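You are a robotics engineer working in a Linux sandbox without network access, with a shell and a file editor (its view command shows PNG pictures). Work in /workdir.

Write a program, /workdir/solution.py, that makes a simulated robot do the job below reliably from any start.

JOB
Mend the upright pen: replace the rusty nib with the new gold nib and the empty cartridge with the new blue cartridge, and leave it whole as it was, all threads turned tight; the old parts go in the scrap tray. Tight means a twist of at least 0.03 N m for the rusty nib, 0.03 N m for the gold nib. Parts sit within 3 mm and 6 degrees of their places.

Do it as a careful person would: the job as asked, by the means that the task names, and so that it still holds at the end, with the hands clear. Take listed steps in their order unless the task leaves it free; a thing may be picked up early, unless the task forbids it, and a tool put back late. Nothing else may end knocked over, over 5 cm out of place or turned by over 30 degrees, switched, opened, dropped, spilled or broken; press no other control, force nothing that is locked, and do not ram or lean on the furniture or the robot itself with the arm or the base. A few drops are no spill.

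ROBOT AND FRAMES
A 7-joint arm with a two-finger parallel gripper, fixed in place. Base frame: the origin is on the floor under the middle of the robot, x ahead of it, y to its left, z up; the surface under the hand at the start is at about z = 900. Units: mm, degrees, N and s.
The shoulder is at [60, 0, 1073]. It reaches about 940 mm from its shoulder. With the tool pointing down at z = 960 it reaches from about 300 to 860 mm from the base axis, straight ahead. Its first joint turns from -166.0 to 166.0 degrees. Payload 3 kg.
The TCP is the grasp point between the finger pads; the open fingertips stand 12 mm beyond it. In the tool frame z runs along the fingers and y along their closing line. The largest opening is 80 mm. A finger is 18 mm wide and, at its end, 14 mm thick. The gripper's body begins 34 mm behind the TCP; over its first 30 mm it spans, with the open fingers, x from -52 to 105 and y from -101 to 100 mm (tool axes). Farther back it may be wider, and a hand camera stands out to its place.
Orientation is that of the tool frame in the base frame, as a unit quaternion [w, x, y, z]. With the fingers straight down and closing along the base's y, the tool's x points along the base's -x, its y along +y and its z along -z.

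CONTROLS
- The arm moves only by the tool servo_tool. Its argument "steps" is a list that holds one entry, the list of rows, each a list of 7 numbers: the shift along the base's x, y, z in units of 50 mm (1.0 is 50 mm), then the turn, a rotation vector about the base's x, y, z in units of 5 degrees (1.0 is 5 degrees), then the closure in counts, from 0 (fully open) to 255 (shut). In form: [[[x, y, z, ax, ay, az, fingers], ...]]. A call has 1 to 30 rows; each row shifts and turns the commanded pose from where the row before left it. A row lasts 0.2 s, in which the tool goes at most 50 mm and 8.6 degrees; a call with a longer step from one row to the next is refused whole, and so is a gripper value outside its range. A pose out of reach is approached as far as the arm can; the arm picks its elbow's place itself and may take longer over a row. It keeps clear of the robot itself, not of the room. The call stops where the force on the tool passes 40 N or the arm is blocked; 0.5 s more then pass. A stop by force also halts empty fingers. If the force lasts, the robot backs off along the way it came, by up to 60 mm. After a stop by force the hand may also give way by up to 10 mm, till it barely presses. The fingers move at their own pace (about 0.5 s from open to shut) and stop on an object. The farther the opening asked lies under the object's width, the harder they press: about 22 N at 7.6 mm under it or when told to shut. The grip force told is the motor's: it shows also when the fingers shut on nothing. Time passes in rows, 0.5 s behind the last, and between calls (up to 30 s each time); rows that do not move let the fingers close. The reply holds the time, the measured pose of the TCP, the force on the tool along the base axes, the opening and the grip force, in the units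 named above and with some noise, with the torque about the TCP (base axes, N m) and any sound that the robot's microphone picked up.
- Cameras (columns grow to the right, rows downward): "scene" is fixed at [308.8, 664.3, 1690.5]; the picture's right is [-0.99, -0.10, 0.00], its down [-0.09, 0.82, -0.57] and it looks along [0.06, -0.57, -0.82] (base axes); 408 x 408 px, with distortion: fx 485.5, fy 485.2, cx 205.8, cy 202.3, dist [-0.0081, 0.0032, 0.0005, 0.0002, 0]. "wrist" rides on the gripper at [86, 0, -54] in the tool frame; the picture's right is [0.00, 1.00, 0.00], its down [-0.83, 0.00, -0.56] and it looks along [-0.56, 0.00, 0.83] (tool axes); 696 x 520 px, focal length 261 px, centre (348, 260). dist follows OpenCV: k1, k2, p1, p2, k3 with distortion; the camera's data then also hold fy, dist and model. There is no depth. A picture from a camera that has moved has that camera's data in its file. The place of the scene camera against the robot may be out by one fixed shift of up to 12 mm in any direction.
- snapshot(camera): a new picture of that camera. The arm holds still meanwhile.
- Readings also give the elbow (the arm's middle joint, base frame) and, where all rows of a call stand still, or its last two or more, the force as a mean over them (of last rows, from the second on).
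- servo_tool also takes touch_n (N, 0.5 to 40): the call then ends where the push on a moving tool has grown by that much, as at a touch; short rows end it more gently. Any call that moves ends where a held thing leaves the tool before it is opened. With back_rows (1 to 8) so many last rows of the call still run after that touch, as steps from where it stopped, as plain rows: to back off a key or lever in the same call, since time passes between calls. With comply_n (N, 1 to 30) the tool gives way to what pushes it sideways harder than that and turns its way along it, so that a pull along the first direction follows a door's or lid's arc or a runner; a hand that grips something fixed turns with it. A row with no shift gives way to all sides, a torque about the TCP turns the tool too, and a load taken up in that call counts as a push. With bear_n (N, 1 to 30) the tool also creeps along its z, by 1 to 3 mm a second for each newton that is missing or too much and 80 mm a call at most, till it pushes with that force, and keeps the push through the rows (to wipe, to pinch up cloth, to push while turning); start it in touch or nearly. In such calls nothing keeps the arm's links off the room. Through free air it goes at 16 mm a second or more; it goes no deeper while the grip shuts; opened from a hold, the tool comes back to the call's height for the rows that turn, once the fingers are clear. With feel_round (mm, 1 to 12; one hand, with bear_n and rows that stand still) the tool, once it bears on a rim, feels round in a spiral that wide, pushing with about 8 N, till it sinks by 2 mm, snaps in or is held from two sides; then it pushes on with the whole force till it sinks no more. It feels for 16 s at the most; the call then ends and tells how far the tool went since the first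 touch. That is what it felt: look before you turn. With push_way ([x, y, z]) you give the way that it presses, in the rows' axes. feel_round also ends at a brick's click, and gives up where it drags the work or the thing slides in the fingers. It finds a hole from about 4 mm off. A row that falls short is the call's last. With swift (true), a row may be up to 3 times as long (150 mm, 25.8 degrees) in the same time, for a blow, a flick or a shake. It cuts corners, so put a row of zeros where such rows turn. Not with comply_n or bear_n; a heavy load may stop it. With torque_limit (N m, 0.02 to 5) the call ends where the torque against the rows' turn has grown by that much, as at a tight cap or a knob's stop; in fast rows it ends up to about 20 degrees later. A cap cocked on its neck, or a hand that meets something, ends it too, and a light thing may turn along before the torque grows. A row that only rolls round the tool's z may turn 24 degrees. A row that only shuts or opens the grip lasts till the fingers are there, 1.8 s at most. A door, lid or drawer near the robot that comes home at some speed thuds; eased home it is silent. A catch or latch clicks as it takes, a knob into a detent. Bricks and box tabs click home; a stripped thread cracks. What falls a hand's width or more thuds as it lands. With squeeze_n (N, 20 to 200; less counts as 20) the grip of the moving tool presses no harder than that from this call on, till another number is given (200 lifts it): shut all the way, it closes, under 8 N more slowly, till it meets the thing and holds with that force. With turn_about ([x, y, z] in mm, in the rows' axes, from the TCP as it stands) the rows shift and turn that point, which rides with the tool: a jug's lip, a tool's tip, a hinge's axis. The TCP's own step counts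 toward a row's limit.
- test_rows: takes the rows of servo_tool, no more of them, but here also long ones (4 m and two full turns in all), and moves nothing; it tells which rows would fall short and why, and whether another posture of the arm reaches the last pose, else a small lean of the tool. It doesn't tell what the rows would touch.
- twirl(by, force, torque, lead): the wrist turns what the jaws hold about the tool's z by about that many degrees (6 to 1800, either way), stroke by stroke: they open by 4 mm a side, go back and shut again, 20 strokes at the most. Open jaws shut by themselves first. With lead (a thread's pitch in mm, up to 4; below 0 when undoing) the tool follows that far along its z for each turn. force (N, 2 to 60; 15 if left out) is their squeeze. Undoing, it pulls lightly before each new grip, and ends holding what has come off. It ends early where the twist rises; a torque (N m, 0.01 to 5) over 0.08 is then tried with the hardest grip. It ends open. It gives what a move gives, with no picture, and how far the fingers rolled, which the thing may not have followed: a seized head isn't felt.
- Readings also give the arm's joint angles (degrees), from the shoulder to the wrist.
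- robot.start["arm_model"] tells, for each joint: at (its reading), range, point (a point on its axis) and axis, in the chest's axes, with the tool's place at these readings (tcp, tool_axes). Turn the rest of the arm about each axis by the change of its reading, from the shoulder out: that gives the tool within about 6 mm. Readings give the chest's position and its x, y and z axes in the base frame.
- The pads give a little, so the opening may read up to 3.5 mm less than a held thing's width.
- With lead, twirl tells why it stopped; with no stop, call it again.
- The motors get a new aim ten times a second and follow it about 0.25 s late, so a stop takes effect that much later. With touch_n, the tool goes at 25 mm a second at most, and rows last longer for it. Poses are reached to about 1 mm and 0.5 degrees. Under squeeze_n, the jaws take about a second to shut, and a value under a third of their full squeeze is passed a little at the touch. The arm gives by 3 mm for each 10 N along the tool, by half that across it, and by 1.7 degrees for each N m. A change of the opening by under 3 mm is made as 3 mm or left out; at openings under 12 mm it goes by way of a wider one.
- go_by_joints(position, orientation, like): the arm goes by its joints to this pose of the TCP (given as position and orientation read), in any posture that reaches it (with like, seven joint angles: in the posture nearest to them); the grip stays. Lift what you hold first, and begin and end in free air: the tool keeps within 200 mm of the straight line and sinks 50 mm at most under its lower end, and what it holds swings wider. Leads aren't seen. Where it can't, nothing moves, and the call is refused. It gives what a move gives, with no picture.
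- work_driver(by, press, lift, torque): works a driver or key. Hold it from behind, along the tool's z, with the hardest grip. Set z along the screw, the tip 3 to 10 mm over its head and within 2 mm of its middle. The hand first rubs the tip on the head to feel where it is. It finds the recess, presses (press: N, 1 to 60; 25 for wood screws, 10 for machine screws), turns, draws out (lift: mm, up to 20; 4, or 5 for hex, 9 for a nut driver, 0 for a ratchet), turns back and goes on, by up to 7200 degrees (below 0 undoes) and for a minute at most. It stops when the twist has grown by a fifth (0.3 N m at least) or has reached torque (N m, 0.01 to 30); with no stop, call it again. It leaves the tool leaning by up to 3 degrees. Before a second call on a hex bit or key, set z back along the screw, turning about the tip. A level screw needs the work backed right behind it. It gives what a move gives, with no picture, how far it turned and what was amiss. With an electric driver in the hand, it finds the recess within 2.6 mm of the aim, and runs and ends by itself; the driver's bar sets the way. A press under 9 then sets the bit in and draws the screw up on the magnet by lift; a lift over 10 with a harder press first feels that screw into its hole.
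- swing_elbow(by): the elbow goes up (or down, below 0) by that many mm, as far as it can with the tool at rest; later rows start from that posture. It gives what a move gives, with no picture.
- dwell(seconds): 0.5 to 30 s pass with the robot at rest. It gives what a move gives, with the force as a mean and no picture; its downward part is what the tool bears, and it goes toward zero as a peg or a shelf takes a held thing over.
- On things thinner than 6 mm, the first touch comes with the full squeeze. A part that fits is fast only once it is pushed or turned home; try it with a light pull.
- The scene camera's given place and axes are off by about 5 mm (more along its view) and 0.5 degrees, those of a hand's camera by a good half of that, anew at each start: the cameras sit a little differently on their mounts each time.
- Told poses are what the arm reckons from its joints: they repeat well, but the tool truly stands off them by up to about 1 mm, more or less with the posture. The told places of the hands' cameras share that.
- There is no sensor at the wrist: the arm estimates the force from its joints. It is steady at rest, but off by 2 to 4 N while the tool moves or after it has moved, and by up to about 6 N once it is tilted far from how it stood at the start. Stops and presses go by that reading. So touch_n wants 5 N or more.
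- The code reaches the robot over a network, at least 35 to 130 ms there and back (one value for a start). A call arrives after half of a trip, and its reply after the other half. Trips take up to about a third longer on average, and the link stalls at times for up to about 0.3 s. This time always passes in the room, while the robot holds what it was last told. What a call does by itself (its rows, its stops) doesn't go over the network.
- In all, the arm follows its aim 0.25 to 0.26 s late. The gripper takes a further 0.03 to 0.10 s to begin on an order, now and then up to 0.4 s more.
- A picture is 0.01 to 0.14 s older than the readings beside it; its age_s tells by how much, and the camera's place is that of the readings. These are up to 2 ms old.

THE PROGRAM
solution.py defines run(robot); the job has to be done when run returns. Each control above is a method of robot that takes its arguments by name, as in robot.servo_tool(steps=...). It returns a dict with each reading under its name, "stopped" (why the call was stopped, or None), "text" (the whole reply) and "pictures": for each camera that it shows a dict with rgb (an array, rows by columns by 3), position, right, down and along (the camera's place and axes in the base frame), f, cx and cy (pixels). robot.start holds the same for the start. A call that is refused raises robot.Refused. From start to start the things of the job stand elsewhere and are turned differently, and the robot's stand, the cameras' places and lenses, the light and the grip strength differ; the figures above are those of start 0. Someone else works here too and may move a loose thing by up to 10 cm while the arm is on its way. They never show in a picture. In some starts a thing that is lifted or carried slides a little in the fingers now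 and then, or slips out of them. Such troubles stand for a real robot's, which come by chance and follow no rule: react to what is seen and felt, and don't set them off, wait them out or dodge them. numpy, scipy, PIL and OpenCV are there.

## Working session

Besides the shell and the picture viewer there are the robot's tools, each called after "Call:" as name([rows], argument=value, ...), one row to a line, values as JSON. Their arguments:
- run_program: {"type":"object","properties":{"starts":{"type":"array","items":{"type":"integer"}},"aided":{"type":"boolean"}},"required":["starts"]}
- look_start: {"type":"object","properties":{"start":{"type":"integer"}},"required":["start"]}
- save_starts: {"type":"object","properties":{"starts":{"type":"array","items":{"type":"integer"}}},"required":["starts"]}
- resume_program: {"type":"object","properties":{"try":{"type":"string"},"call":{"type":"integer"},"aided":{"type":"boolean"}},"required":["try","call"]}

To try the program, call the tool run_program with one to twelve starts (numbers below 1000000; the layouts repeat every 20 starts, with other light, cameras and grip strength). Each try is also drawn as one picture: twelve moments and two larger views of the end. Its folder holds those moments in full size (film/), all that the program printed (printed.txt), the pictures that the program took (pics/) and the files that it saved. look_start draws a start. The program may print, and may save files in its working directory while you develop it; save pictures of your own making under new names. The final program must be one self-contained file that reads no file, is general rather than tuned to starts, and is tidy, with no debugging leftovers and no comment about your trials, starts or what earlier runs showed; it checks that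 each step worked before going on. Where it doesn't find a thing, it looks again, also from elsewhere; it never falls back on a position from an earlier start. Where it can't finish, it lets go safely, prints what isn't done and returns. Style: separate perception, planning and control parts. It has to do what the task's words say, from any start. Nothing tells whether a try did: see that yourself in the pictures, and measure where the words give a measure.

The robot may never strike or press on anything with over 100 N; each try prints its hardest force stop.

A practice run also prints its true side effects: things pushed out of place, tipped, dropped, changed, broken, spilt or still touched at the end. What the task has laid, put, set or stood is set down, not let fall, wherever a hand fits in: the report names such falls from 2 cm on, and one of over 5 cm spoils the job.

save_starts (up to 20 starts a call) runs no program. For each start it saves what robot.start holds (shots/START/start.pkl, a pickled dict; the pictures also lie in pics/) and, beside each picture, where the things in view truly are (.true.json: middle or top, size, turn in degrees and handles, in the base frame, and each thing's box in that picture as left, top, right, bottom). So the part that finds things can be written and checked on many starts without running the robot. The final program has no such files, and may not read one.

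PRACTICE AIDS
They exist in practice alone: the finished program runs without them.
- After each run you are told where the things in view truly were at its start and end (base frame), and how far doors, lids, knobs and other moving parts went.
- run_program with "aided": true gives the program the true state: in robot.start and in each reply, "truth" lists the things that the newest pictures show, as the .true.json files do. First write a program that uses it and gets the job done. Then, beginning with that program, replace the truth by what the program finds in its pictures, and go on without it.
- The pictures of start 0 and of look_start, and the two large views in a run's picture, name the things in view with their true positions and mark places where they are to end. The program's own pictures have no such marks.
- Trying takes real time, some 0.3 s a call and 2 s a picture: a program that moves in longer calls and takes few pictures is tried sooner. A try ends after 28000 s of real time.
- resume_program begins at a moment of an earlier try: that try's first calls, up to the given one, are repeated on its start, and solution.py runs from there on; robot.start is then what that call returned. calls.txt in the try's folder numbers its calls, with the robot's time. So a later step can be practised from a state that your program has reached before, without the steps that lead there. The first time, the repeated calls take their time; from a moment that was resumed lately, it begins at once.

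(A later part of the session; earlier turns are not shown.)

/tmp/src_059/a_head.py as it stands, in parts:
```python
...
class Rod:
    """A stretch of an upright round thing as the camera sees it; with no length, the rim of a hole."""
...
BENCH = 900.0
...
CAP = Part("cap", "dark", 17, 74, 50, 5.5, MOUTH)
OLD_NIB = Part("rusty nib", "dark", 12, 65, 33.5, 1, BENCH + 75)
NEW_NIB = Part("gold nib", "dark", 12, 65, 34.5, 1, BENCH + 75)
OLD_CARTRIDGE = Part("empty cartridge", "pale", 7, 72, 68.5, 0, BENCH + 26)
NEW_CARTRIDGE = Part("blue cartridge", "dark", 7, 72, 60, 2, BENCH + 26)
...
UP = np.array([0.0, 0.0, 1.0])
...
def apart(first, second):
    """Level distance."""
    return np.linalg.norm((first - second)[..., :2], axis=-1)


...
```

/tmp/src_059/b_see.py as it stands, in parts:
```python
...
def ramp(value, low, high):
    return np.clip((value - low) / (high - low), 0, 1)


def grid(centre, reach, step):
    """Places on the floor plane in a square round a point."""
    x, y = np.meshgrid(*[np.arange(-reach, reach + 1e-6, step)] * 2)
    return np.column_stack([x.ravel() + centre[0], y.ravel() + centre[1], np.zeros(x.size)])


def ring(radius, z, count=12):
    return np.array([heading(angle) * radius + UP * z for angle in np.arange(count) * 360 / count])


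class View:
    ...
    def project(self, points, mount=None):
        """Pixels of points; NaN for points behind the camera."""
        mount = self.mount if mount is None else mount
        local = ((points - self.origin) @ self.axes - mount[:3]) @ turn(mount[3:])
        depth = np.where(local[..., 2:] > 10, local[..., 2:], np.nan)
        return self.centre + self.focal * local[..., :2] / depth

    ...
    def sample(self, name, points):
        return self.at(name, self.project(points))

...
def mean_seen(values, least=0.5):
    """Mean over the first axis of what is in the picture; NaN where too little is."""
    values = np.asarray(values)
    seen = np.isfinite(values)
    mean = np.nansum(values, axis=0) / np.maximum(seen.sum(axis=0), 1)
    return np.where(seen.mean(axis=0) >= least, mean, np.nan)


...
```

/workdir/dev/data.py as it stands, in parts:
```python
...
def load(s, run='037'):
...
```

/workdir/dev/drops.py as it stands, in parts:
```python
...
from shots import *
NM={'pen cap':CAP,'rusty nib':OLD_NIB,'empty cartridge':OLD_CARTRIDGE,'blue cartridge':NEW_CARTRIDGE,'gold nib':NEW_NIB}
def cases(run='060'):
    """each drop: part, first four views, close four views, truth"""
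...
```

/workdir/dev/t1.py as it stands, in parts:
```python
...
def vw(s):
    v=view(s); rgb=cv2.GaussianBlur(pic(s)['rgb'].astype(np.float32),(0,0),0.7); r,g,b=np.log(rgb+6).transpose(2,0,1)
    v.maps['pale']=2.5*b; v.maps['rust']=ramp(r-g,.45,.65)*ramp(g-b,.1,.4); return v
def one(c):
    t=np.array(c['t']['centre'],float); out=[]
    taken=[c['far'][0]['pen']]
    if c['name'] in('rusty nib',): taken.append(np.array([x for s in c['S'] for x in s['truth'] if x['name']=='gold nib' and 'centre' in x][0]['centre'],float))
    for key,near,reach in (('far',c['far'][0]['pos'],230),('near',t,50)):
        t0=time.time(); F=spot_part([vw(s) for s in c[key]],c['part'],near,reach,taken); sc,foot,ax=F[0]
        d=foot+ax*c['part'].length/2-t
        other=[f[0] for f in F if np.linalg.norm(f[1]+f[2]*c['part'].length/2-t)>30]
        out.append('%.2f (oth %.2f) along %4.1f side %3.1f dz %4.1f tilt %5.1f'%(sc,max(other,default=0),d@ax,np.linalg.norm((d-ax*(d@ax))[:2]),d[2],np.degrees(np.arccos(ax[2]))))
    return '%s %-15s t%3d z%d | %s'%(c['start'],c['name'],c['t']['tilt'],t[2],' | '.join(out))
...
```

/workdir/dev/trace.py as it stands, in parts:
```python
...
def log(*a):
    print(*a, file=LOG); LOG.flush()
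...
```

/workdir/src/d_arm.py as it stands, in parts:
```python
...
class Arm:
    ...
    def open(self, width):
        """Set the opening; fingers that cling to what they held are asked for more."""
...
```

```bash
cd /workdir; cat > dev/t2.py <<'E'
from t1 import *
C={(c['start'],c['name']):c for c in cases()}
rows=[]
for k in [('2012','pen cap'),('2015','pen cap'),('2005','pen cap'),('2008','gold nib'),('2000','gold nib'),('2015','gold nib'),('2009','rusty nib'),('2005','rusty nib'),('2008','blue cartridge')]:
    c=C[k]; row=[]
    for j in (0,2):
        s=c['near'][j]; v=vw(s); p=v.project(np.array(c['t']['centre'],float)).astype(int); sl=np.s_[p[1]-62:p[1]+62,p[0]-50:p[0]+50]
        rgb=cv2.GaussianBlur(pic(s)['rgb'].astype(np.float32),(0,0),0.7); r,g,b=np.log(rgb+6).transpose(2,0,1)
        row+=[pic(s)['rgb'][sl]]+[np.repeat(np.clip(m[sl]*255,0,255)[...,None],3,2).astype(np.uint8) for m in ((r-g)/1.5,(g-b+.5)/2,v.maps['red'],v.maps['gold'],v.maps['rust'])]
    rows.append(np.hstack(row))
im=Image.fromarray(np.vstack(rows)); im.resize((int(im.width*1.25),int(im.height*1.25))).save('/tmp/a.png')
E
cd dev; python3 t2.py
```

```text
(no output)
```

View /tmp/a.png

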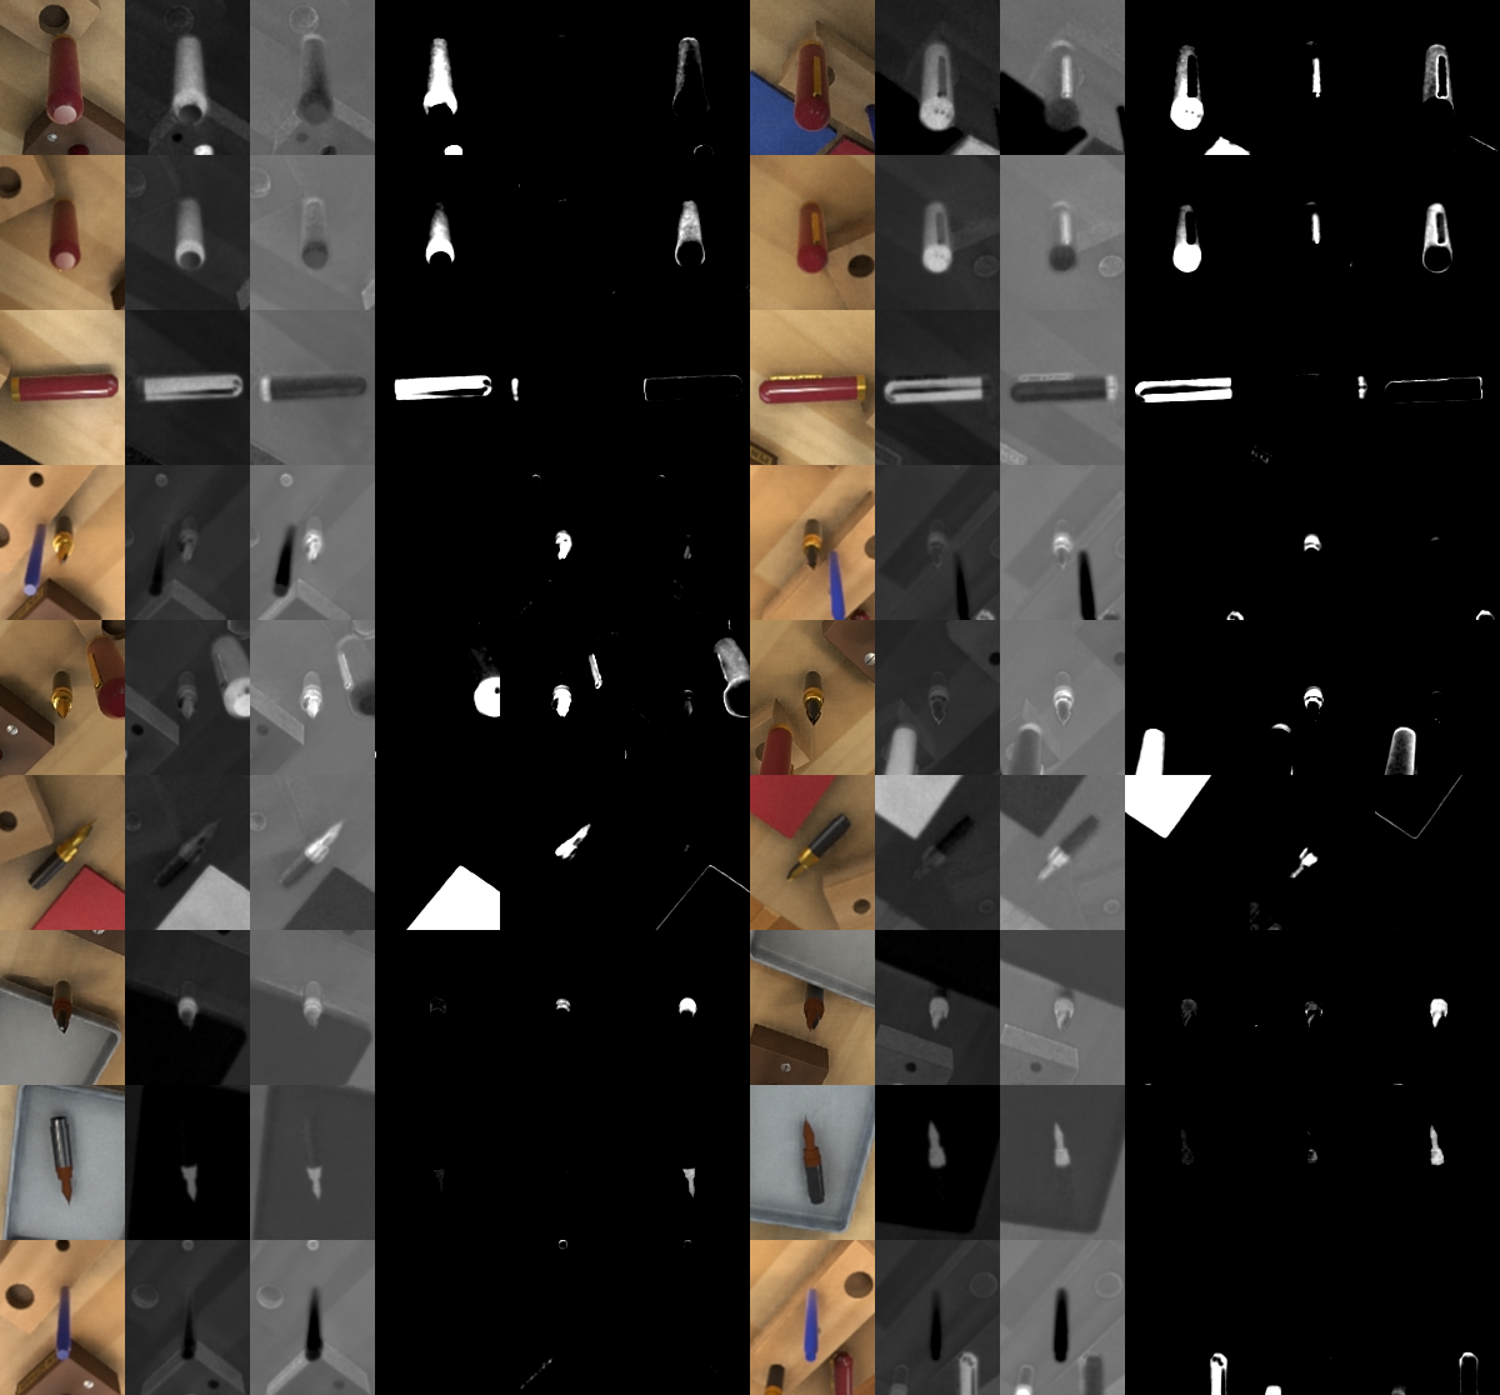

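```bash
cd /workdir; cat > dev/p1.py <<'E'
LOOKS = {
    CAP: [Rod("dark", 8.5, 6.5, 72), Rod("red", 8.5, 20, 70), Rod("gold", 8.5, 0, 6.5)],
    OLD_NIB: [Rod("dark", 6, 0, 32), Rod("rust", 6, 32, 41)],
    NEW_NIB: [Rod("dark", 6, 0, 32), Rod("gold", 6, 32, 41)],
    OLD_CARTRIDGE: [Rod("pale", 3.5, 0, 72), Rod("pale", 3.5, 0, 72)],
    NEW_CARTRIDGE: [Rod("dark", 3.5, 0, 72), Rod("blue", 3.5, 0, 72)],
}


def unit(vectors):
    return vectors / (np.linalg.norm(vectors, axis=-1, keepdims=True) + 1e-9)


def pose_score(view, rods, feet, axes, slack):
    """For each foot and axis, how well the first rod's outline and the others' colours show; 1 at best."""
    body, *marks = rods
    aside = unit(np.cross(axes, view.origin - feet))
    front = np.cross(aside, axes)

    def line(rod, count):
        return feet + axes * (rod.low + (rod.high - rod.low) * (np.arange(count) + 0.5) / count)[:, None, None]

    def step(inside, outside):
        return np.tanh(1.5 * (view.sample(body.colour, inside) - view.sample(body.colour, outside)))

    sides = np.minimum(*[step(line(body, 5) + way * max(body.radius - slack, 0), line(body, 5) + way * (body.radius + slack))
                         for way in (aside, -aside)]).mean(axis=0)
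    ends = np.mean([step(edge - out * slack, edge + out * slack) for end, out in ((body.low, -axes), (body.high, axes))
                    for edge in [feet + axes * end + front * body.radius]], axis=0)
    colours = []
    for mark in marks:
        inside, beside = (np.max([view.sample(mark.colour, line(mark, 3) + shift) for shift in shifts], axis=0) for shifts in
                          ((mark.radius * (0.85 * front + 0.5 * aside), mark.radius * (0.85 * front - 0.5 * aside)),
                           (aside * (mark.radius + 5), -aside * (mark.radius + 5))))
        colours.append(np.clip(inside - beside, 0, 1).mean(axis=0))
    return np.maximum(0.7 * sides + 0.3 * ends, 0) * np.average(colours, axis=0, weights=[3, 1][:len(marks)])


def spot_part(views, part, near, reach, taken):
    rods = LOOKS[part]
    mark = rods[1]
    middle = (mark.low + mark.high) / 2

    def score(middles, axes, slack):
        return np.nan_to_num(mean_seen([pose_score(view, rods, middles - axes * middle, axes, slack) for view in views]))

    places = grid(near, reach, 3)
    places = places[np.min([apart(places, place) for place in taken], axis=0) > 11]
    places = np.vstack([places + UP * z for z in np.arange(BENCH + part.width / 2, BENCH + 80, 5)])
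    shown = []
    for view in views:
        size = 2 * int(part.width * view.focal / (view.origin[2] - BENCH - 70)) + 1
        view.maps["thin"] = cv2.morphologyEx(view.maps[mark.colour], cv2.MORPH_TOPHAT, np.ones((size, size)))
        shown.append(np.minimum(view.sample("thin", places), 1))
    places = places[np.argsort(-np.nan_to_num(mean_seen(shown, 0.7)))[:2400:5]]
    ways = np.vstack([UP] + [unit(ring(1, z, 30)) for z in (-0.3, 0, 0.3, 1.2)])
    axes = np.tile(ways, (len(places), 1))
    middles = np.repeat(places, len(ways), axis=0)
    scores = score(middles, axes, 4)
    found, rng = [], np.random.default_rng(0)
    for _ in range(5):
        best = scores.argmax()
        place, axis = middles[best], axes[best]
        scores[(np.linalg.norm(middles - place, axis=1) < 25) & (axes @ axis > 0.9)] = -1
        for spread in np.geomspace(4, 0.2, 12):
            tried = place + rng.normal(size=(150, 3)) * spread, unit(axis + rng.normal(size=(150, 3)) * spread / 25)
            fits = score(*tried, max(spread, 2))
            place, axis = (each[np.argsort(fits)[-8:]].mean(axis=0) for each in tried)
        found.append((fits.max(), place - unit(axis) * middle, unit(axis)))
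    return sorted(found, key=lambda each: -each[0])
E
sed -i "s/v.maps\['rust'\]=ramp(r-g,.45,.65)\*ramp(g-b,.1,.4)/v.maps['rust']=ramp(r-g,.45,.65)*ramp(g-b,.1,.35); v.maps['gold']*=1-ramp(r-g,.55,.75)/" dev/t1.py
python3 dev/t1.py | sed 's/along/a/g; s/side/s/g; s/tilt/t/g; s/  */ /g'
```

```text
2000 blue cartridge t 90 z934 | 0.51 (oth 0.21) a 0.6 s 1.2 dz -0.3 t 88.1 | 0.53 (oth 0.00) a -0.9 s 0.5 dz -2.1 t 90.5
2003 blue cartridge t 91 z933 | 0.22 (oth 0.00) a 25.8 s 2.3 dz 0.2 t 99.5 | 0.21 (oth 0.00) a -0.1 s 3.6 dz -8.9 t 70.9
2005 blue cartridge t 90 z904 | 0.57 (oth 0.00) a 0.2 s 0.9 dz -1.0 t 91.5 | 0.60 (oth 0.00) a 0.0 s 1.1 dz -2.9 t 88.3
2007 blue cartridge t 35 z957 | 0.47 (oth 0.00) a 5.2 s 0.9 dz 4.4 t 37.5 | 0.46 (oth 0.19) a 2.7 s 0.7 dz 1.6 t 36.9
2008 blue cartridge t 0 z966 | 0.25 (oth 0.16) a 11.0 s 2.3 dz 11.1 t 1.0 | 0.32 (oth 0.17) a 5.5 s 2.1 dz 5.5 t 2.6
2009 blue cartridge t 90 z904 | 0.64 (oth 0.23) a 0.4 s 1.2 dz -3.8 t 93.3 | 0.66 (oth 0.00) a 0.7 s 0.3 dz -3.1 t 88.6
2012 blue cartridge t 90 z904 | 0.62 (oth 0.00) a 1.5 s 0.5 dz -0.7 t 92.4 | 0.63 (oth 0.00) a 0.5 s 1.0 dz -3.0 t 89.6
2015 blue cartridge t 90 z904 | 0.45 (oth 0.00) a -1.5 s 0.2 dz -5.2 t 91.9 | 0.45 (oth 0.00) a -0.5 s 0.4 dz -4.5 t 85.5
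2000 empty cartridge t107 z917 | 0.97 (oth 0.00) a -1.1 s 0.3 dz 0.5 t 106.6 | 0.98 (oth 0.00) a 0.5 s 0.1 dz 0.4 t 73.8
2003 empty cartridge t 90 z908 | 0.95 (oth 0.00) a 1.1 s 0.1 dz -0.6 t 86.5 | 0.96 (oth 0.00) a 0.5 s 0.2 dz 1.1 t 85.4
2005 empty cartridge t 90 z934 | 0.99 (oth 0.00) a -0.8 s 1.5 dz 0.3 t 90.4 | 0.99 (oth 0.34) a 1.0 s 1.4 dz -0.0 t 90.0
2007 empty cartridge t108 z917 | 0.95 (oth 0.40) a 0.8 s 0.4 dz -0.2 t 74.3 | 0.97 (oth 0.00) a -1.6 s 0.7 dz 1.8 t 106.7
2008 empty cartridge t 79 z914 | 0.95 (oth 0.00) a -1.1 s 0.7 dz 0.9 t 79.7 | 0.96 (oth 0.00) a -0.7 s 0.9 dz 0.7 t 81.3
2009 empty cartridge t 77 z915 | 0.96 (oth 0.40) a 0.3 s 0.7 dz -0.5 t 78.2 | 0.97 (oth 0.00) a 1.0 s 0.3 dz 0.0 t 78.8
2012 empty cartridge t 90 z908 | 0.96 (oth 0.00) a 0.5 s 0.7 dz 1.1 t 90.7 | 0.97 (oth 0.00) a -0.2 s 0.8 dz 0.2 t 90.5
2015 empty cartridge t106 z917 | 0.93 (oth 0.00) a 0.6 s 0.9 dz -0.1 t 74.5 | 0.94 (oth 0.00) a -0.3 s 0.9 dz -0.8 t 105.8
2000 gold nib t 0 z932 | 0.33 (oth 0.16) a 2.9 s 2.2 dz 2.7 t 5.0 | 0.44 (oth 0.00) a -1.6 s 0.2 dz -1.6 t 1.6
2003 gold nib t 0 z962 | 0.44 (oth 0.40) a 2.5 s 1.9 dz 2.4 t 3.2 | 0.62 (oth 0.00) a -0.7 s 0.8 dz -0.7 t 1.3
2005 gold nib t 90 z906 | 0.74 (oth 0.47) a -1.6 s 0.5 dz 1.0 t 89.3 | 0.73 (oth 0.00) a -0.8 s 1.4 dz 2.3 t 85.7
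2007 gold nib t 62 z920 | 0.40 (oth 0.00) a -2.9 s 1.1 dz -4.3 t 74.1 | 0.58 (oth 0.00) a -0.9 s 0.3 dz -0.1 t 59.9
2008 gold nib t 0 z932 | 0.41 (oth 0.41) a 63.2 s 76.9 dz 30.7 t 22.2 | 0.30 (oth 0.16) a -0.9 s 1.6 dz -1.0 t 3.4
2009 gold nib t 0 z963 | 0.24 (oth 0.24) a 17.6 s 96.2 dz -51.9 t 75.5 | 0.33 (oth 0.19) a 2.0 s 2.4 dz 1.8 t 5.3
2012 gold nib t 90 z906 | 0.55 (oth 0.24) a -1.3 s 0.5 dz 1.9 t 87.3 | 0.52 (oth 0.19) a -1.8 s 2.1 dz -0.9 t 104.2
2015 gold nib t 90 z906 | 0.62 (oth 0.00) a -0.1 s 1.1 dz -1.7 t 87.8 | 0.56 (oth 0.00) a -0.9 s 0.1 dz -1.7 t 87.4
2000 pen cap t 0 z967 | 0.25 (oth 0.25) a 7.3 s 1.8 dz 7.4 t 3.1 | 0.36 (oth 0.00) a 3.5 s 1.2 dz 3.5 t 2.4
2003 pen cap t 90 z908 | 0.59 (oth 0.00) a -0.7 s 0.3 dz 1.0 t 86.5 | 0.42 (oth 0.00) a -1.6 s 2.2 dz -4.2 t 90.3
2005 pen cap t 90 z908 | 0.60 (oth 0.00) a 1.5 s 0.8 dz 1.4 t 89.8 | 0.66 (oth 0.00) a 1.0 s 1.0 dz 1.4 t 86.6
2007 pen cap t 90 z908 | 0.52 (oth 0.00) a 0.3 s 1.2 dz 1.8 t 92.1 | 0.50 (oth 0.00) a 0.1 s 1.1 dz 2.2 t 90.1
2008 pen cap t 90 z908 | 0.47 (oth 0.00) a 0.1 s 0.9 dz -1.3 t 103.0 | 0.52 (oth 0.00) a -2.7 s 1.0 dz -0.0 t 86.3
2009 pen cap t 90 z908 | 0.77 (oth 0.00) a -0.3 s 0.9 dz 2.1 t 87.4 | 0.76 (oth 0.00) a -0.4 s 1.3 dz 2.1 t 87.9
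2012 pen cap t 0 z967 | 0.26 (oth 0.26) a -29.6 s 89.8 dz -26.2 t 2.5 | 0.35 (oth 0.00) a 5.0 s 1.3 dz 5.0 t 3.3
2015 pen cap t 0 z937 | 0.24 (oth 0.23) a 27.0 s 2.2 dz 27.1 t 6.1 | 0.31 (oth 0.00) a 21.1 s 1.9 dz 21.2 t 4.6
2000 rusty nib t 90 z910 | 0.62 (oth 0.00) a -0.7 s 0.3 dz 0.1 t 92.6 | 0.64 (oth 0.00) a -0.4 s 0.6 dz 1.0 t 89.2
2003 rusty nib t 90 z906 | 0.36 (oth 0.25) a -1.1 s 0.1 dz -0.4 t 89.8 | 0.64 (oth 0.00) a 0.1 s 0.7 dz -1.8 t 89.3
2005 rusty nib t 90 z910 | 0.35 (oth 0.00) a 2.1 s 1.6 dz 0.8 t 94.9 | 0.41 (oth 0.00) a 3.0 s 1.6 dz 1.0 t 92.4
2007 rusty nib t 83 z913 | 0.35 (oth 0.00) a 1.0 s 1.3 dz -3.0 t 98.6 | 0.46 (oth 0.00) a 1.7 s 0.3 dz -0.1 t 87.9
2008 rusty nib t 0 z932 | 0.46 (oth 0.25) a 12.6 s 0.9 dz 12.3 t 9.9 | 0.45 (oth 0.00) a 10.9 s 1.1 dz 10.4 t 12.2
2009 rusty nib t 0 z933 | 0.48 (oth 0.30) a 9.9 s 0.4 dz 9.8 t 12.3 | 0.47 (oth 0.00) a 6.0 s 0.7 dz 6.1 t 5.9
2012 rusty nib t 90 z910 | 0.39 (oth 0.39) a -227.4 s 39.9 dz 60.6 t 109.9 | 0.33 (oth 0.15) a -0.3 s 0.8 dz 1.5 t 93.1
2015 rusty nib t 0 z933 | 0.50 (oth 0.34) a 7.1 s 0.3 dz 7.1 t 3.1 | 0.50 (oth 0.35) a 5.4 s 0.2 dz 5.4 t 4.1
74.71516704559326 2
```

```bash
cd /workdir; cat > dev/p1.py <<'E'
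LOOKS = {
    CAP: ([Rod("ruddy", 8.5, 6.5, 72), Rod("gold", 8.5, 0, 6.5)], Rod("red", 8.5, 30, 70)),
    OLD_NIB: ([Rod("dark", 6, 0, 32), Rod("rust", 6, 32, 41)], Rod("rust", 6, 32, 41)),
    NEW_NIB: ([Rod("dark", 6, 0, 32), Rod("gold", 6, 32, 41)], Rod("gold", 6, 32, 41)),
    OLD_CARTRIDGE: ([Rod("pale", 3.5, 0, 72)], Rod("pale", 3.5, 0, 72)),
    NEW_CARTRIDGE: ([Rod("cool", 3.5, 0, 72)], Rod("blue", 3.5, 20, 72)),
}


def unit(vectors):
    return vectors / (np.linalg.norm(vectors, axis=-1, keepdims=True) + 1e-9)


def pose_score(view, rods, feet, axes, slack):
    """For each foot and axis, how well the sides and ends of these rods show within slack; 1 at best."""
    aside = unit(np.cross(axes, view.origin - feet))
    front, steps = np.cross(aside, axes), []
    for rod in rods:
        def step(edges, out):
            inside, outside = (view.sample(rod.colour, edges + out * by) for by in (-min(slack, rod.radius), slack))
            return np.tanh(1.2 * (inside - outside))

        line = feet + axes * np.linspace(rod.low + 2, rod.high - 2, int((rod.high - rod.low) / 12) + 2)[:, None, None]
        steps += list(np.minimum(step(line + aside * rod.radius, aside), step(line - aside * rod.radius, -aside)))
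        steps += [step(feet + axes * end + front * rod.radius, out) for end, out in ((rod.low, -axes), (rod.high, axes))]
    return mean_seen(steps, 0.9)


def spot_part(views, part, near, reach, taken):
    rods, mark = LOOKS[part]
    middle = (mark.low + mark.high) / 2

    def score(middles, axes, slack):
        return np.nan_to_num(mean_seen([pose_score(view, rods, middles - axes * middle, axes, slack) for view in views]))

    def marked(points):
        return np.nan_to_num(mean_seen([np.minimum(view.sample("thin", points), 1) for view in views], 0.7))

    for view in views:
        size = 2 * int(part.width * view.focal / (view.origin[2] - BENCH - 70)) + 1
        view.maps["thin"] = cv2.morphologyEx(view.maps[mark.colour], cv2.MORPH_TOPHAT, np.ones((size, size)))
    places = grid(near, reach, 3)
    places = places[np.min([apart(places, place) for place in taken], axis=0) > 11]
    places = np.vstack([places + UP * z for z in np.arange(BENCH + part.width / 2, BENCH + 85, 5)])
    shown = marked(places)
    order = np.argsort(-shown)[:2000]
    places = places[order[shown[order] > 0.5 * shown.max()]]
    places = places[::len(places) // 400 + 1]
    ways = np.vstack([UP] + [unit(ring(1, z, 30)) for z in (-0.3, 0, 0.3, 1.2)])
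    axes = np.tile(ways, (len(places), 1))
    middles = np.repeat(places, len(ways), axis=0)
    scores = score(middles, axes, 4)
    found, rng = [], np.random.default_rng(0)
    for _ in range(5):
        best = scores.argmax()
        place, axis = middles[best], axes[best]
        scores[(np.linalg.norm(middles - place, axis=1) < 25) & (axes @ axis > 0.9)] = -1
        for spread in np.geomspace(4, 0.2, 14):
            tried = place + rng.normal(size=(150, 3)) * spread, unit(axis + rng.normal(size=(150, 3)) * spread / 25)
            fits = score(*tried, max(spread, 2))
            place, axis = (each[np.argsort(fits)[-8:]].mean(axis=0) for each in tried)
        found.append((fits.max() * marked(place + np.outer([-3, 0, 3], axis)).max(), place - unit(axis) * middle, unit(axis)))
    return sorted(found, key=lambda each: -each[0])
E
python3 - <<'E'
import re
s=open('/workdir/dev/t1.py').read()
s=s.replace("v.maps['pale']=2.5*b;","v.maps['pale']=2.5*b; v.maps['ruddy']=1.5*(r-g); v.maps['cool']=b-r;")
s=s.replace("    if c['name'] in('rusty nib',): taken.append(np.array([x for s in c['S'] for x in s['truth'] if x['name']=='gold nib' and 'centre' in x][0]['centre'],float))\n","")
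open('/workdir/dev/t1.py','w').write(s)
E
python3 dev/t1.py | sed 's/along/a/g; s/side/s/g; s/tilt/t/g; s/  */ /g; s/ cartridge//'
```

```text
2000 blue t 90 z934 | 0.86 (oth 0.00) a 0.6 s 0.6 dz -0.8 t 89.3 | 0.92 (oth 0.00) a -0.8 s 0.5 dz -1.6 t 90.9
2003 blue t 91 z933 | 0.85 (oth 0.00) a -0.4 s 1.0 dz 0.4 t 89.2 | 0.90 (oth 0.00) a -0.3 s 0.8 dz 0.2 t 89.2
2005 blue t 90 z904 | 0.69 (oth 0.00) a 0.6 s 1.6 dz -0.3 t 86.4 | 0.77 (oth 0.00) a 0.2 s 1.3 dz -0.2 t 88.0
2007 blue t 35 z957 | 0.77 (oth 0.00) a 2.3 s 0.2 dz 1.8 t 35.1 | 0.77 (oth 0.00) a 2.3 s 0.1 dz 1.9 t 35.6
2008 blue t 0 z966 | 0.60 (oth 0.12) a 9.1 s 1.3 dz 9.1 t 0.3 | 0.68 (oth 0.00) a 6.4 s 1.3 dz 6.4 t 0.3
2009 blue t 90 z904 | 0.85 (oth 0.00) a 0.1 s 0.1 dz -1.3 t 90.4 | 0.89 (oth 0.00) a -0.9 s 0.4 dz -1.1 t 89.2
2012 blue t 90 z904 | 0.84 (oth 0.00) a 1.1 s 0.7 dz -0.4 t 88.9 | 0.88 (oth 0.00) a 0.7 s 0.5 dz -0.4 t 90.4
2015 blue t 90 z904 | 0.84 (oth 0.00) a 0.3 s 0.8 dz -0.5 t 90.8 | 0.83 (oth 0.00) a 0.5 s 0.6 dz -1.0 t 90.0
2000 empty t107 z917 | 0.92 (oth 0.00) a -0.9 s 0.5 dz 1.0 t 107.5 | 0.94 (oth 0.00) a 0.4 s 0.2 dz 0.6 t 72.7
2003 empty t 90 z908 | 0.86 (oth 0.30) a 0.3 s 0.3 dz 1.9 t 87.2 | 0.86 (oth 0.38) a -0.1 s 0.1 dz 1.6 t 93.8
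2005 empty t 90 z934 | 0.98 (oth 0.00) a 0.7 s 1.3 dz 0.4 t 89.9 | 0.98 (oth 0.00) a -0.8 s 1.3 dz 0.3 t 90.1
2007 empty t108 z917 | 0.93 (oth 0.64) a 0.9 s 0.6 dz 1.1 t 72.6 | 0.93 (oth 0.00) a -1.6 s 0.7 dz 2.5 t 107.6
2008 empty t 79 z914 | 0.89 (oth 0.00) a -0.9 s 0.7 dz 1.1 t 79.7 | 0.91 (oth 0.45) a 0.5 s 0.9 dz 1.6 t 100.4
2009 empty t 77 z915 | 0.92 (oth 0.00) a -0.8 s 0.4 dz 0.3 t 102.3 | 0.94 (oth 0.00) a -1.0 s 0.2 dz 0.5 t 102.2
2012 empty t 90 z908 | 0.91 (oth 0.00) a -0.2 s 0.6 dz 1.0 t 89.5 | 0.93 (oth 0.41) a 0.0 s 0.8 dz 0.6 t 89.9
2015 empty t106 z917 | 0.89 (oth 0.00) a 0.9 s 1.0 dz 0.9 t 73.5 | 0.91 (oth 0.00) a 0.7 s 1.1 dz -0.2 t 74.3
2000 gold nib t 0 z932 | 0.32 (oth 0.00) a -0.2 s 0.6 dz -0.2 t 0.7 | 0.39 (oth 0.00) a -4.8 s 0.9 dz -4.8 t 2.1
2003 gold nib t 0 z962 | 0.29 (oth 0.24) a -0.6 s 0.5 dz -0.6 t 1.1 | 0.47 (oth 0.00) a -1.8 s 0.2 dz -1.8 t 2.9
2005 gold nib t 90 z906 | 0.32 (oth 0.32) a 128.0 s 173.8 dz 55.4 t 23.3 | 0.24 (oth 0.00) a -1.7 s 0.6 dz 0.4 t 90.7
2007 gold nib t 62 z920 | 0.18 (oth 0.10) a -2.4 s 2.2 dz -8.4 t 94.9 | 0.38 (oth 0.00) a -3.6 s 0.4 dz -3.4 t 84.0
2008 gold nib t 0 z932 | 0.26 (oth 0.17) a -4.5 s 0.6 dz -7.8 t 87.2 | 0.29 (oth 0.00) a -1.8 s 1.7 dz -1.9 t 3.7
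2009 gold nib t 0 z963 | 0.24 (oth 0.21) a -3.9 s 0.7 dz -5.2 t 94.7 | 0.29 (oth 0.00) a -3.3 s 0.6 dz -3.3 t 2.7
2012 gold nib t 90 z906 | 0.34 (oth 0.00) a -1.8 s 1.8 dz 1.0 t 91.2 | 0.30 (oth 0.00) a -1.3 s 2.0 dz 2.5 t 82.9
2015 gold nib t 90 z906 | 0.46 (oth 0.00) a -0.6 s 1.1 dz -3.3 t 91.7 | 0.49 (oth 0.00) a -0.0 s 0.2 dz -2.0 t 87.8
2000 pen cap t 0 z967 | 0.28 (oth 0.26) a 3.1 s 1.2 dz 3.1 t 1.4 | 0.39 (oth 0.00) a -0.7 s 0.8 dz -0.7 t 0.6
2003 pen cap t 90 z908 | 0.67 (oth 0.00) a -1.3 s 0.4 dz 1.1 t 88.7 | 0.55 (oth 0.00) a -1.7 s 0.0 dz 2.0 t 91.1
2005 pen cap t 90 z908 | 0.56 (oth 0.00) a 0.7 s 1.1 dz 1.0 t 89.4 | 0.32 (oth 0.00) a 0.2 s 1.1 dz 1.4 t 88.8
2007 pen cap t 90 z908 | 0.37 (oth 0.00) a -0.6 s 0.8 dz 1.2 t 87.9 | 0.30 (oth 0.00) a -0.7 s 0.7 dz 0.9 t 89.0
2008 pen cap t 90 z908 | 0.45 (oth 0.00) a -2.8 s 0.9 dz 1.1 t 88.8 | 0.45 (oth 0.00) a -2.1 s 0.8 dz 0.6 t 88.5
2009 pen cap t 90 z908 | 0.30 (oth 0.00) a -1.0 s 1.4 dz 2.0 t 87.0 | 0.62 (oth 0.00) a -0.4 s 1.4 dz 2.7 t 89.4
2012 pen cap t 0 z967 | 0.33 (oth 0.18) a 6.0 s 1.9 dz 6.0 t 0.3 | 0.38 (oth 0.00) a 0.2 s 2.2 dz 0.2 t 0.3
2015 pen cap t 0 z937 | 0.29 (oth 0.19) a 7.9 s 0.9 dz 7.9 t 1.4 | 0.34 (oth 0.00) a 2.3 s 1.3 dz 2.3 t 0.4
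2000 rusty nib t 90 z910 | 0.56 (oth 0.16) a 0.0 s 0.4 dz 0.8 t 92.3 | 0.58 (oth 0.00) a 0.2 s 0.3 dz -0.1 t 89.2
2003 rusty nib t 90 z906 | 0.50 (oth 0.19) a -1.2 s 0.2 dz -1.1 t 89.9 | 0.66 (oth 0.00) a 0.3 s 0.8 dz -1.0 t 87.9
2005 rusty nib t 90 z910 | 0.26 (oth 0.08) a 3.3 s 1.3 dz 3.2 t 86.1 | 0.31 (oth 0.00) a 1.0 s 0.1 dz -0.5 t 84.3
2007 rusty nib t 83 z913 | 0.37 (oth 0.00) a 0.9 s 0.5 dz -0.4 t 90.5 | 0.42 (oth 0.00) a 0.7 s 0.5 dz 0.2 t 84.7
2008 rusty nib t 0 z932 | 0.23 (oth 0.00) a -1.2 s 1.3 dz -0.4 t 34.1 | 0.39 (oth 0.00) a -0.2 s 1.7 dz -0.1 t 3.7
2009 rusty nib t 0 z933 | 0.23 (oth 0.13) a -3.0 s 2.3 dz -6.9 t 69.3 | 0.34 (oth 0.00) a -4.0 s 0.9 dz -2.6 t 36.2
2012 rusty nib t 90 z910 | 0.27 (oth 0.00) a -0.3 s 0.9 dz 1.0 t 95.9 | 0.31 (oth 0.00) a -0.2 s 1.0 dz 0.9 t 94.4
2015 rusty nib t 0 z933 | 0.27 (oth 0.23) a 0.5 s 0.5 dz 0.5 t 0.5 | 0.44 (oth 0.00) a -1.7 s 0.5 dz -1.7 t 2.6
46.142993688583374 2
```

```bash
cd /workdir; cat > dev/t3.py <<'E'
from t1 import *
for c in cases():
    if c['name']!='blue cartridge' or c['t']['tilt']<20: continue
    V=[vw(s) for s in c['near']]; sc,foot,ax=spot_part(V,c['part'],np.array(c['t']['centre'],float),50,[c['far'][0]['pen']])[0]
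    L=np.array([1,2.5,4,6,8,12,60,64,66,68,69.5,71]); W=[]
    for v in V:
        a=unit(np.cross(ax,v.origin-foot)); pts=foot+ax*L[:,None,None]+a*np.arange(-5,5.01,.25)[:,None]
        m=v.sample('cool',pts); lo=np.minimum(m[:,0],m[:,-1])[:,None]; hi=m.max(axis=1,keepdims=True)
        W.append(ramp(m,lo+.4*(hi-lo),lo+.6*(hi-lo)).sum(axis=1)*.25)
    print(c['start'],np.round(np.median(W,axis=0),1))
E
cd dev; python3 t3.py; python3 - <<'E'
import json,glob
for f in ('/workdir/shots/0/pics/000_scene.true.json','/workdir/shots/0/pics/000_wrist.true.json'):
    for t in json.load(open(f))['things']:
        if 'size' in t: print(t['name'],t['size'],t.get('centre'),end='; ')
    print()
E
```

```text
2000 [4.9 4.9 5.1 6.1 6.4 6.5 6.6 6.6 6.6 6.6 6.6 6.2]
2003 [5.9 6.2 6.8 7.5 7.9 7.9 6.4 6.2 6.1 6.1 5.9 5.6]
2005 [4.5 4.5 4.9 5.7 6.1 6.2 5.4 5.3 5.1 4.9 4.9 4.9]
2007 [5.6 5.7 5.7 5.6 5.6 5.6 6.  6.1 5.6 5.1 4.8 4.4]
2009 [5.3 5.5 6.2 6.8 6.8 6.5 6.1 6.1 6.  5.6 5.5 5.1]
2012 [4.6 4.6 5.  5.7 6.1 6.3 6.1 6.1 6.  5.9 5.8 5.5]
2015 [5.3 5.5 6.1 6.7 6.7 6.3 5.6 5.8 5.8 5.5 5.5 5.6]
blue cartridge [7.0, 7.0, 72.0] [434.0, 422.0, 941.0]; gold nib [13.0, 13.0, 65.0] [445.0, 466.0, 957.0]; pen cap [17.0, 20.0, 74.0] [419.0, 260.0, 1017.0]; scrap tray [122.0, 92.0] None; blank jotter [90.0, 125.0, 7.0] [600.0, -35.0, 903.0]; scrap tray [130.0, 100.0, 18.0] [420.0, 110.0, 909.0]; padded envelope [110.0, 80.0, 6.0] [575.0, -195.0, 903.0]; padded envelope [110.0, 80.0, 6.0] [675.0, -195.0, 903.0]; pen barrel [15.0, 15.0, 74.0] [420.0, 260.0, 943.0]; blank jotter [90.0, 125.0, 7.0] [600.0, 345.0, 903.0]; 
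blue cartridge [7.0, 7.0, 72.0] [434.0, 422.0, 941.0]; gold nib [13.0, 13.0, 65.0] [445.0, 466.0, 957.0]; pen cap [17.0, 20.0, 74.0] [419.0, 260.0, 1017.0]; scrap tray [122.0, 92.0] None; blank jotter [90.0, 125.0, 7.0] [600.0, -35.0, 903.0]; scrap tray [130.0, 100.0, 18.0] [420.0, 110.0, 909.0]; padded envelope [110.0, 80.0, 6.0] [575.0, -195.0, 903.0]; padded envelope [110.0, 80.0, 6.0] [675.0, -195.0, 903.0]; pen barrel [15.0, 15.0, 74.0] [420.0, 260.0, 943.0]; blank jotter [90.0, 125.0, 7.0] [600.0, 345.0, 903.0]; 
```

```bash
cd /workdir/dev; cat > t4.py <<'E'
from t1 import *
C=cases(); ims=[]
for st,j in (('2003',0),('2003',2),('2007',1)):
    c=[c for c in C if c['start']==st and c['name']=='blue cartridge'][0]; s=c['far'][j]; v=vw(s); pen=s['pen']
    b=np.array(c['T']['spares block']['centre'],float); m=np.round((pen+b)/20)*10
    x,y=np.meshgrid(np.arange(-130,130,.5),np.arange(-130,130,.5)); P=np.stack([m[0]+x,m[1]+y,0*x+930],-1); px=v.project(P).astype(np.float32)-.5
    im=cv2.remap(pic(s)['rgb'],px[...,0],px[...,1],cv2.INTER_CUBIC)
    im[::20,::2]=255; im[::2,::20]=255; ims.append(im); print(st,pen-m,b-m,c['T']['spares block'])
Image.fromarray(np.hstack(ims)).save('/tmp/a.png')
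E
python3 t4.py
```

```text
2003 [  -9.93157134  -60.52857501 -460.        ] [  8.  63. 455.] {'name': 'spares block', 'centre': [388.0, 383.0, 915.0], 'size': [130.0, 44.0, 30.0], 'yaw': -73.0, 'tilt': 0, 'foot_top_z': [900.0, 930.0]}
2003 [  -9.93157134  -60.52857501 -460.        ] [  8.  63. 455.] {'name': 'spares block', 'centre': [388.0, 383.0, 915.0], 'size': [130.0, 44.0, 30.0], 'yaw': -73.0, 'tilt': 0, 'foot_top_z': [900.0, 930.0]}
2007 [  63.59482763  -48.99558109 -460.        ] [-60.  54. 455.] {'name': 'spares block', 'centre': [60.0, 584.0, 915.0], 'size': [130.0, 44.0, 30.0], 'yaw': -43.0, 'tilt': 0, 'foot_top_z': [900.0, 930.0]}
```

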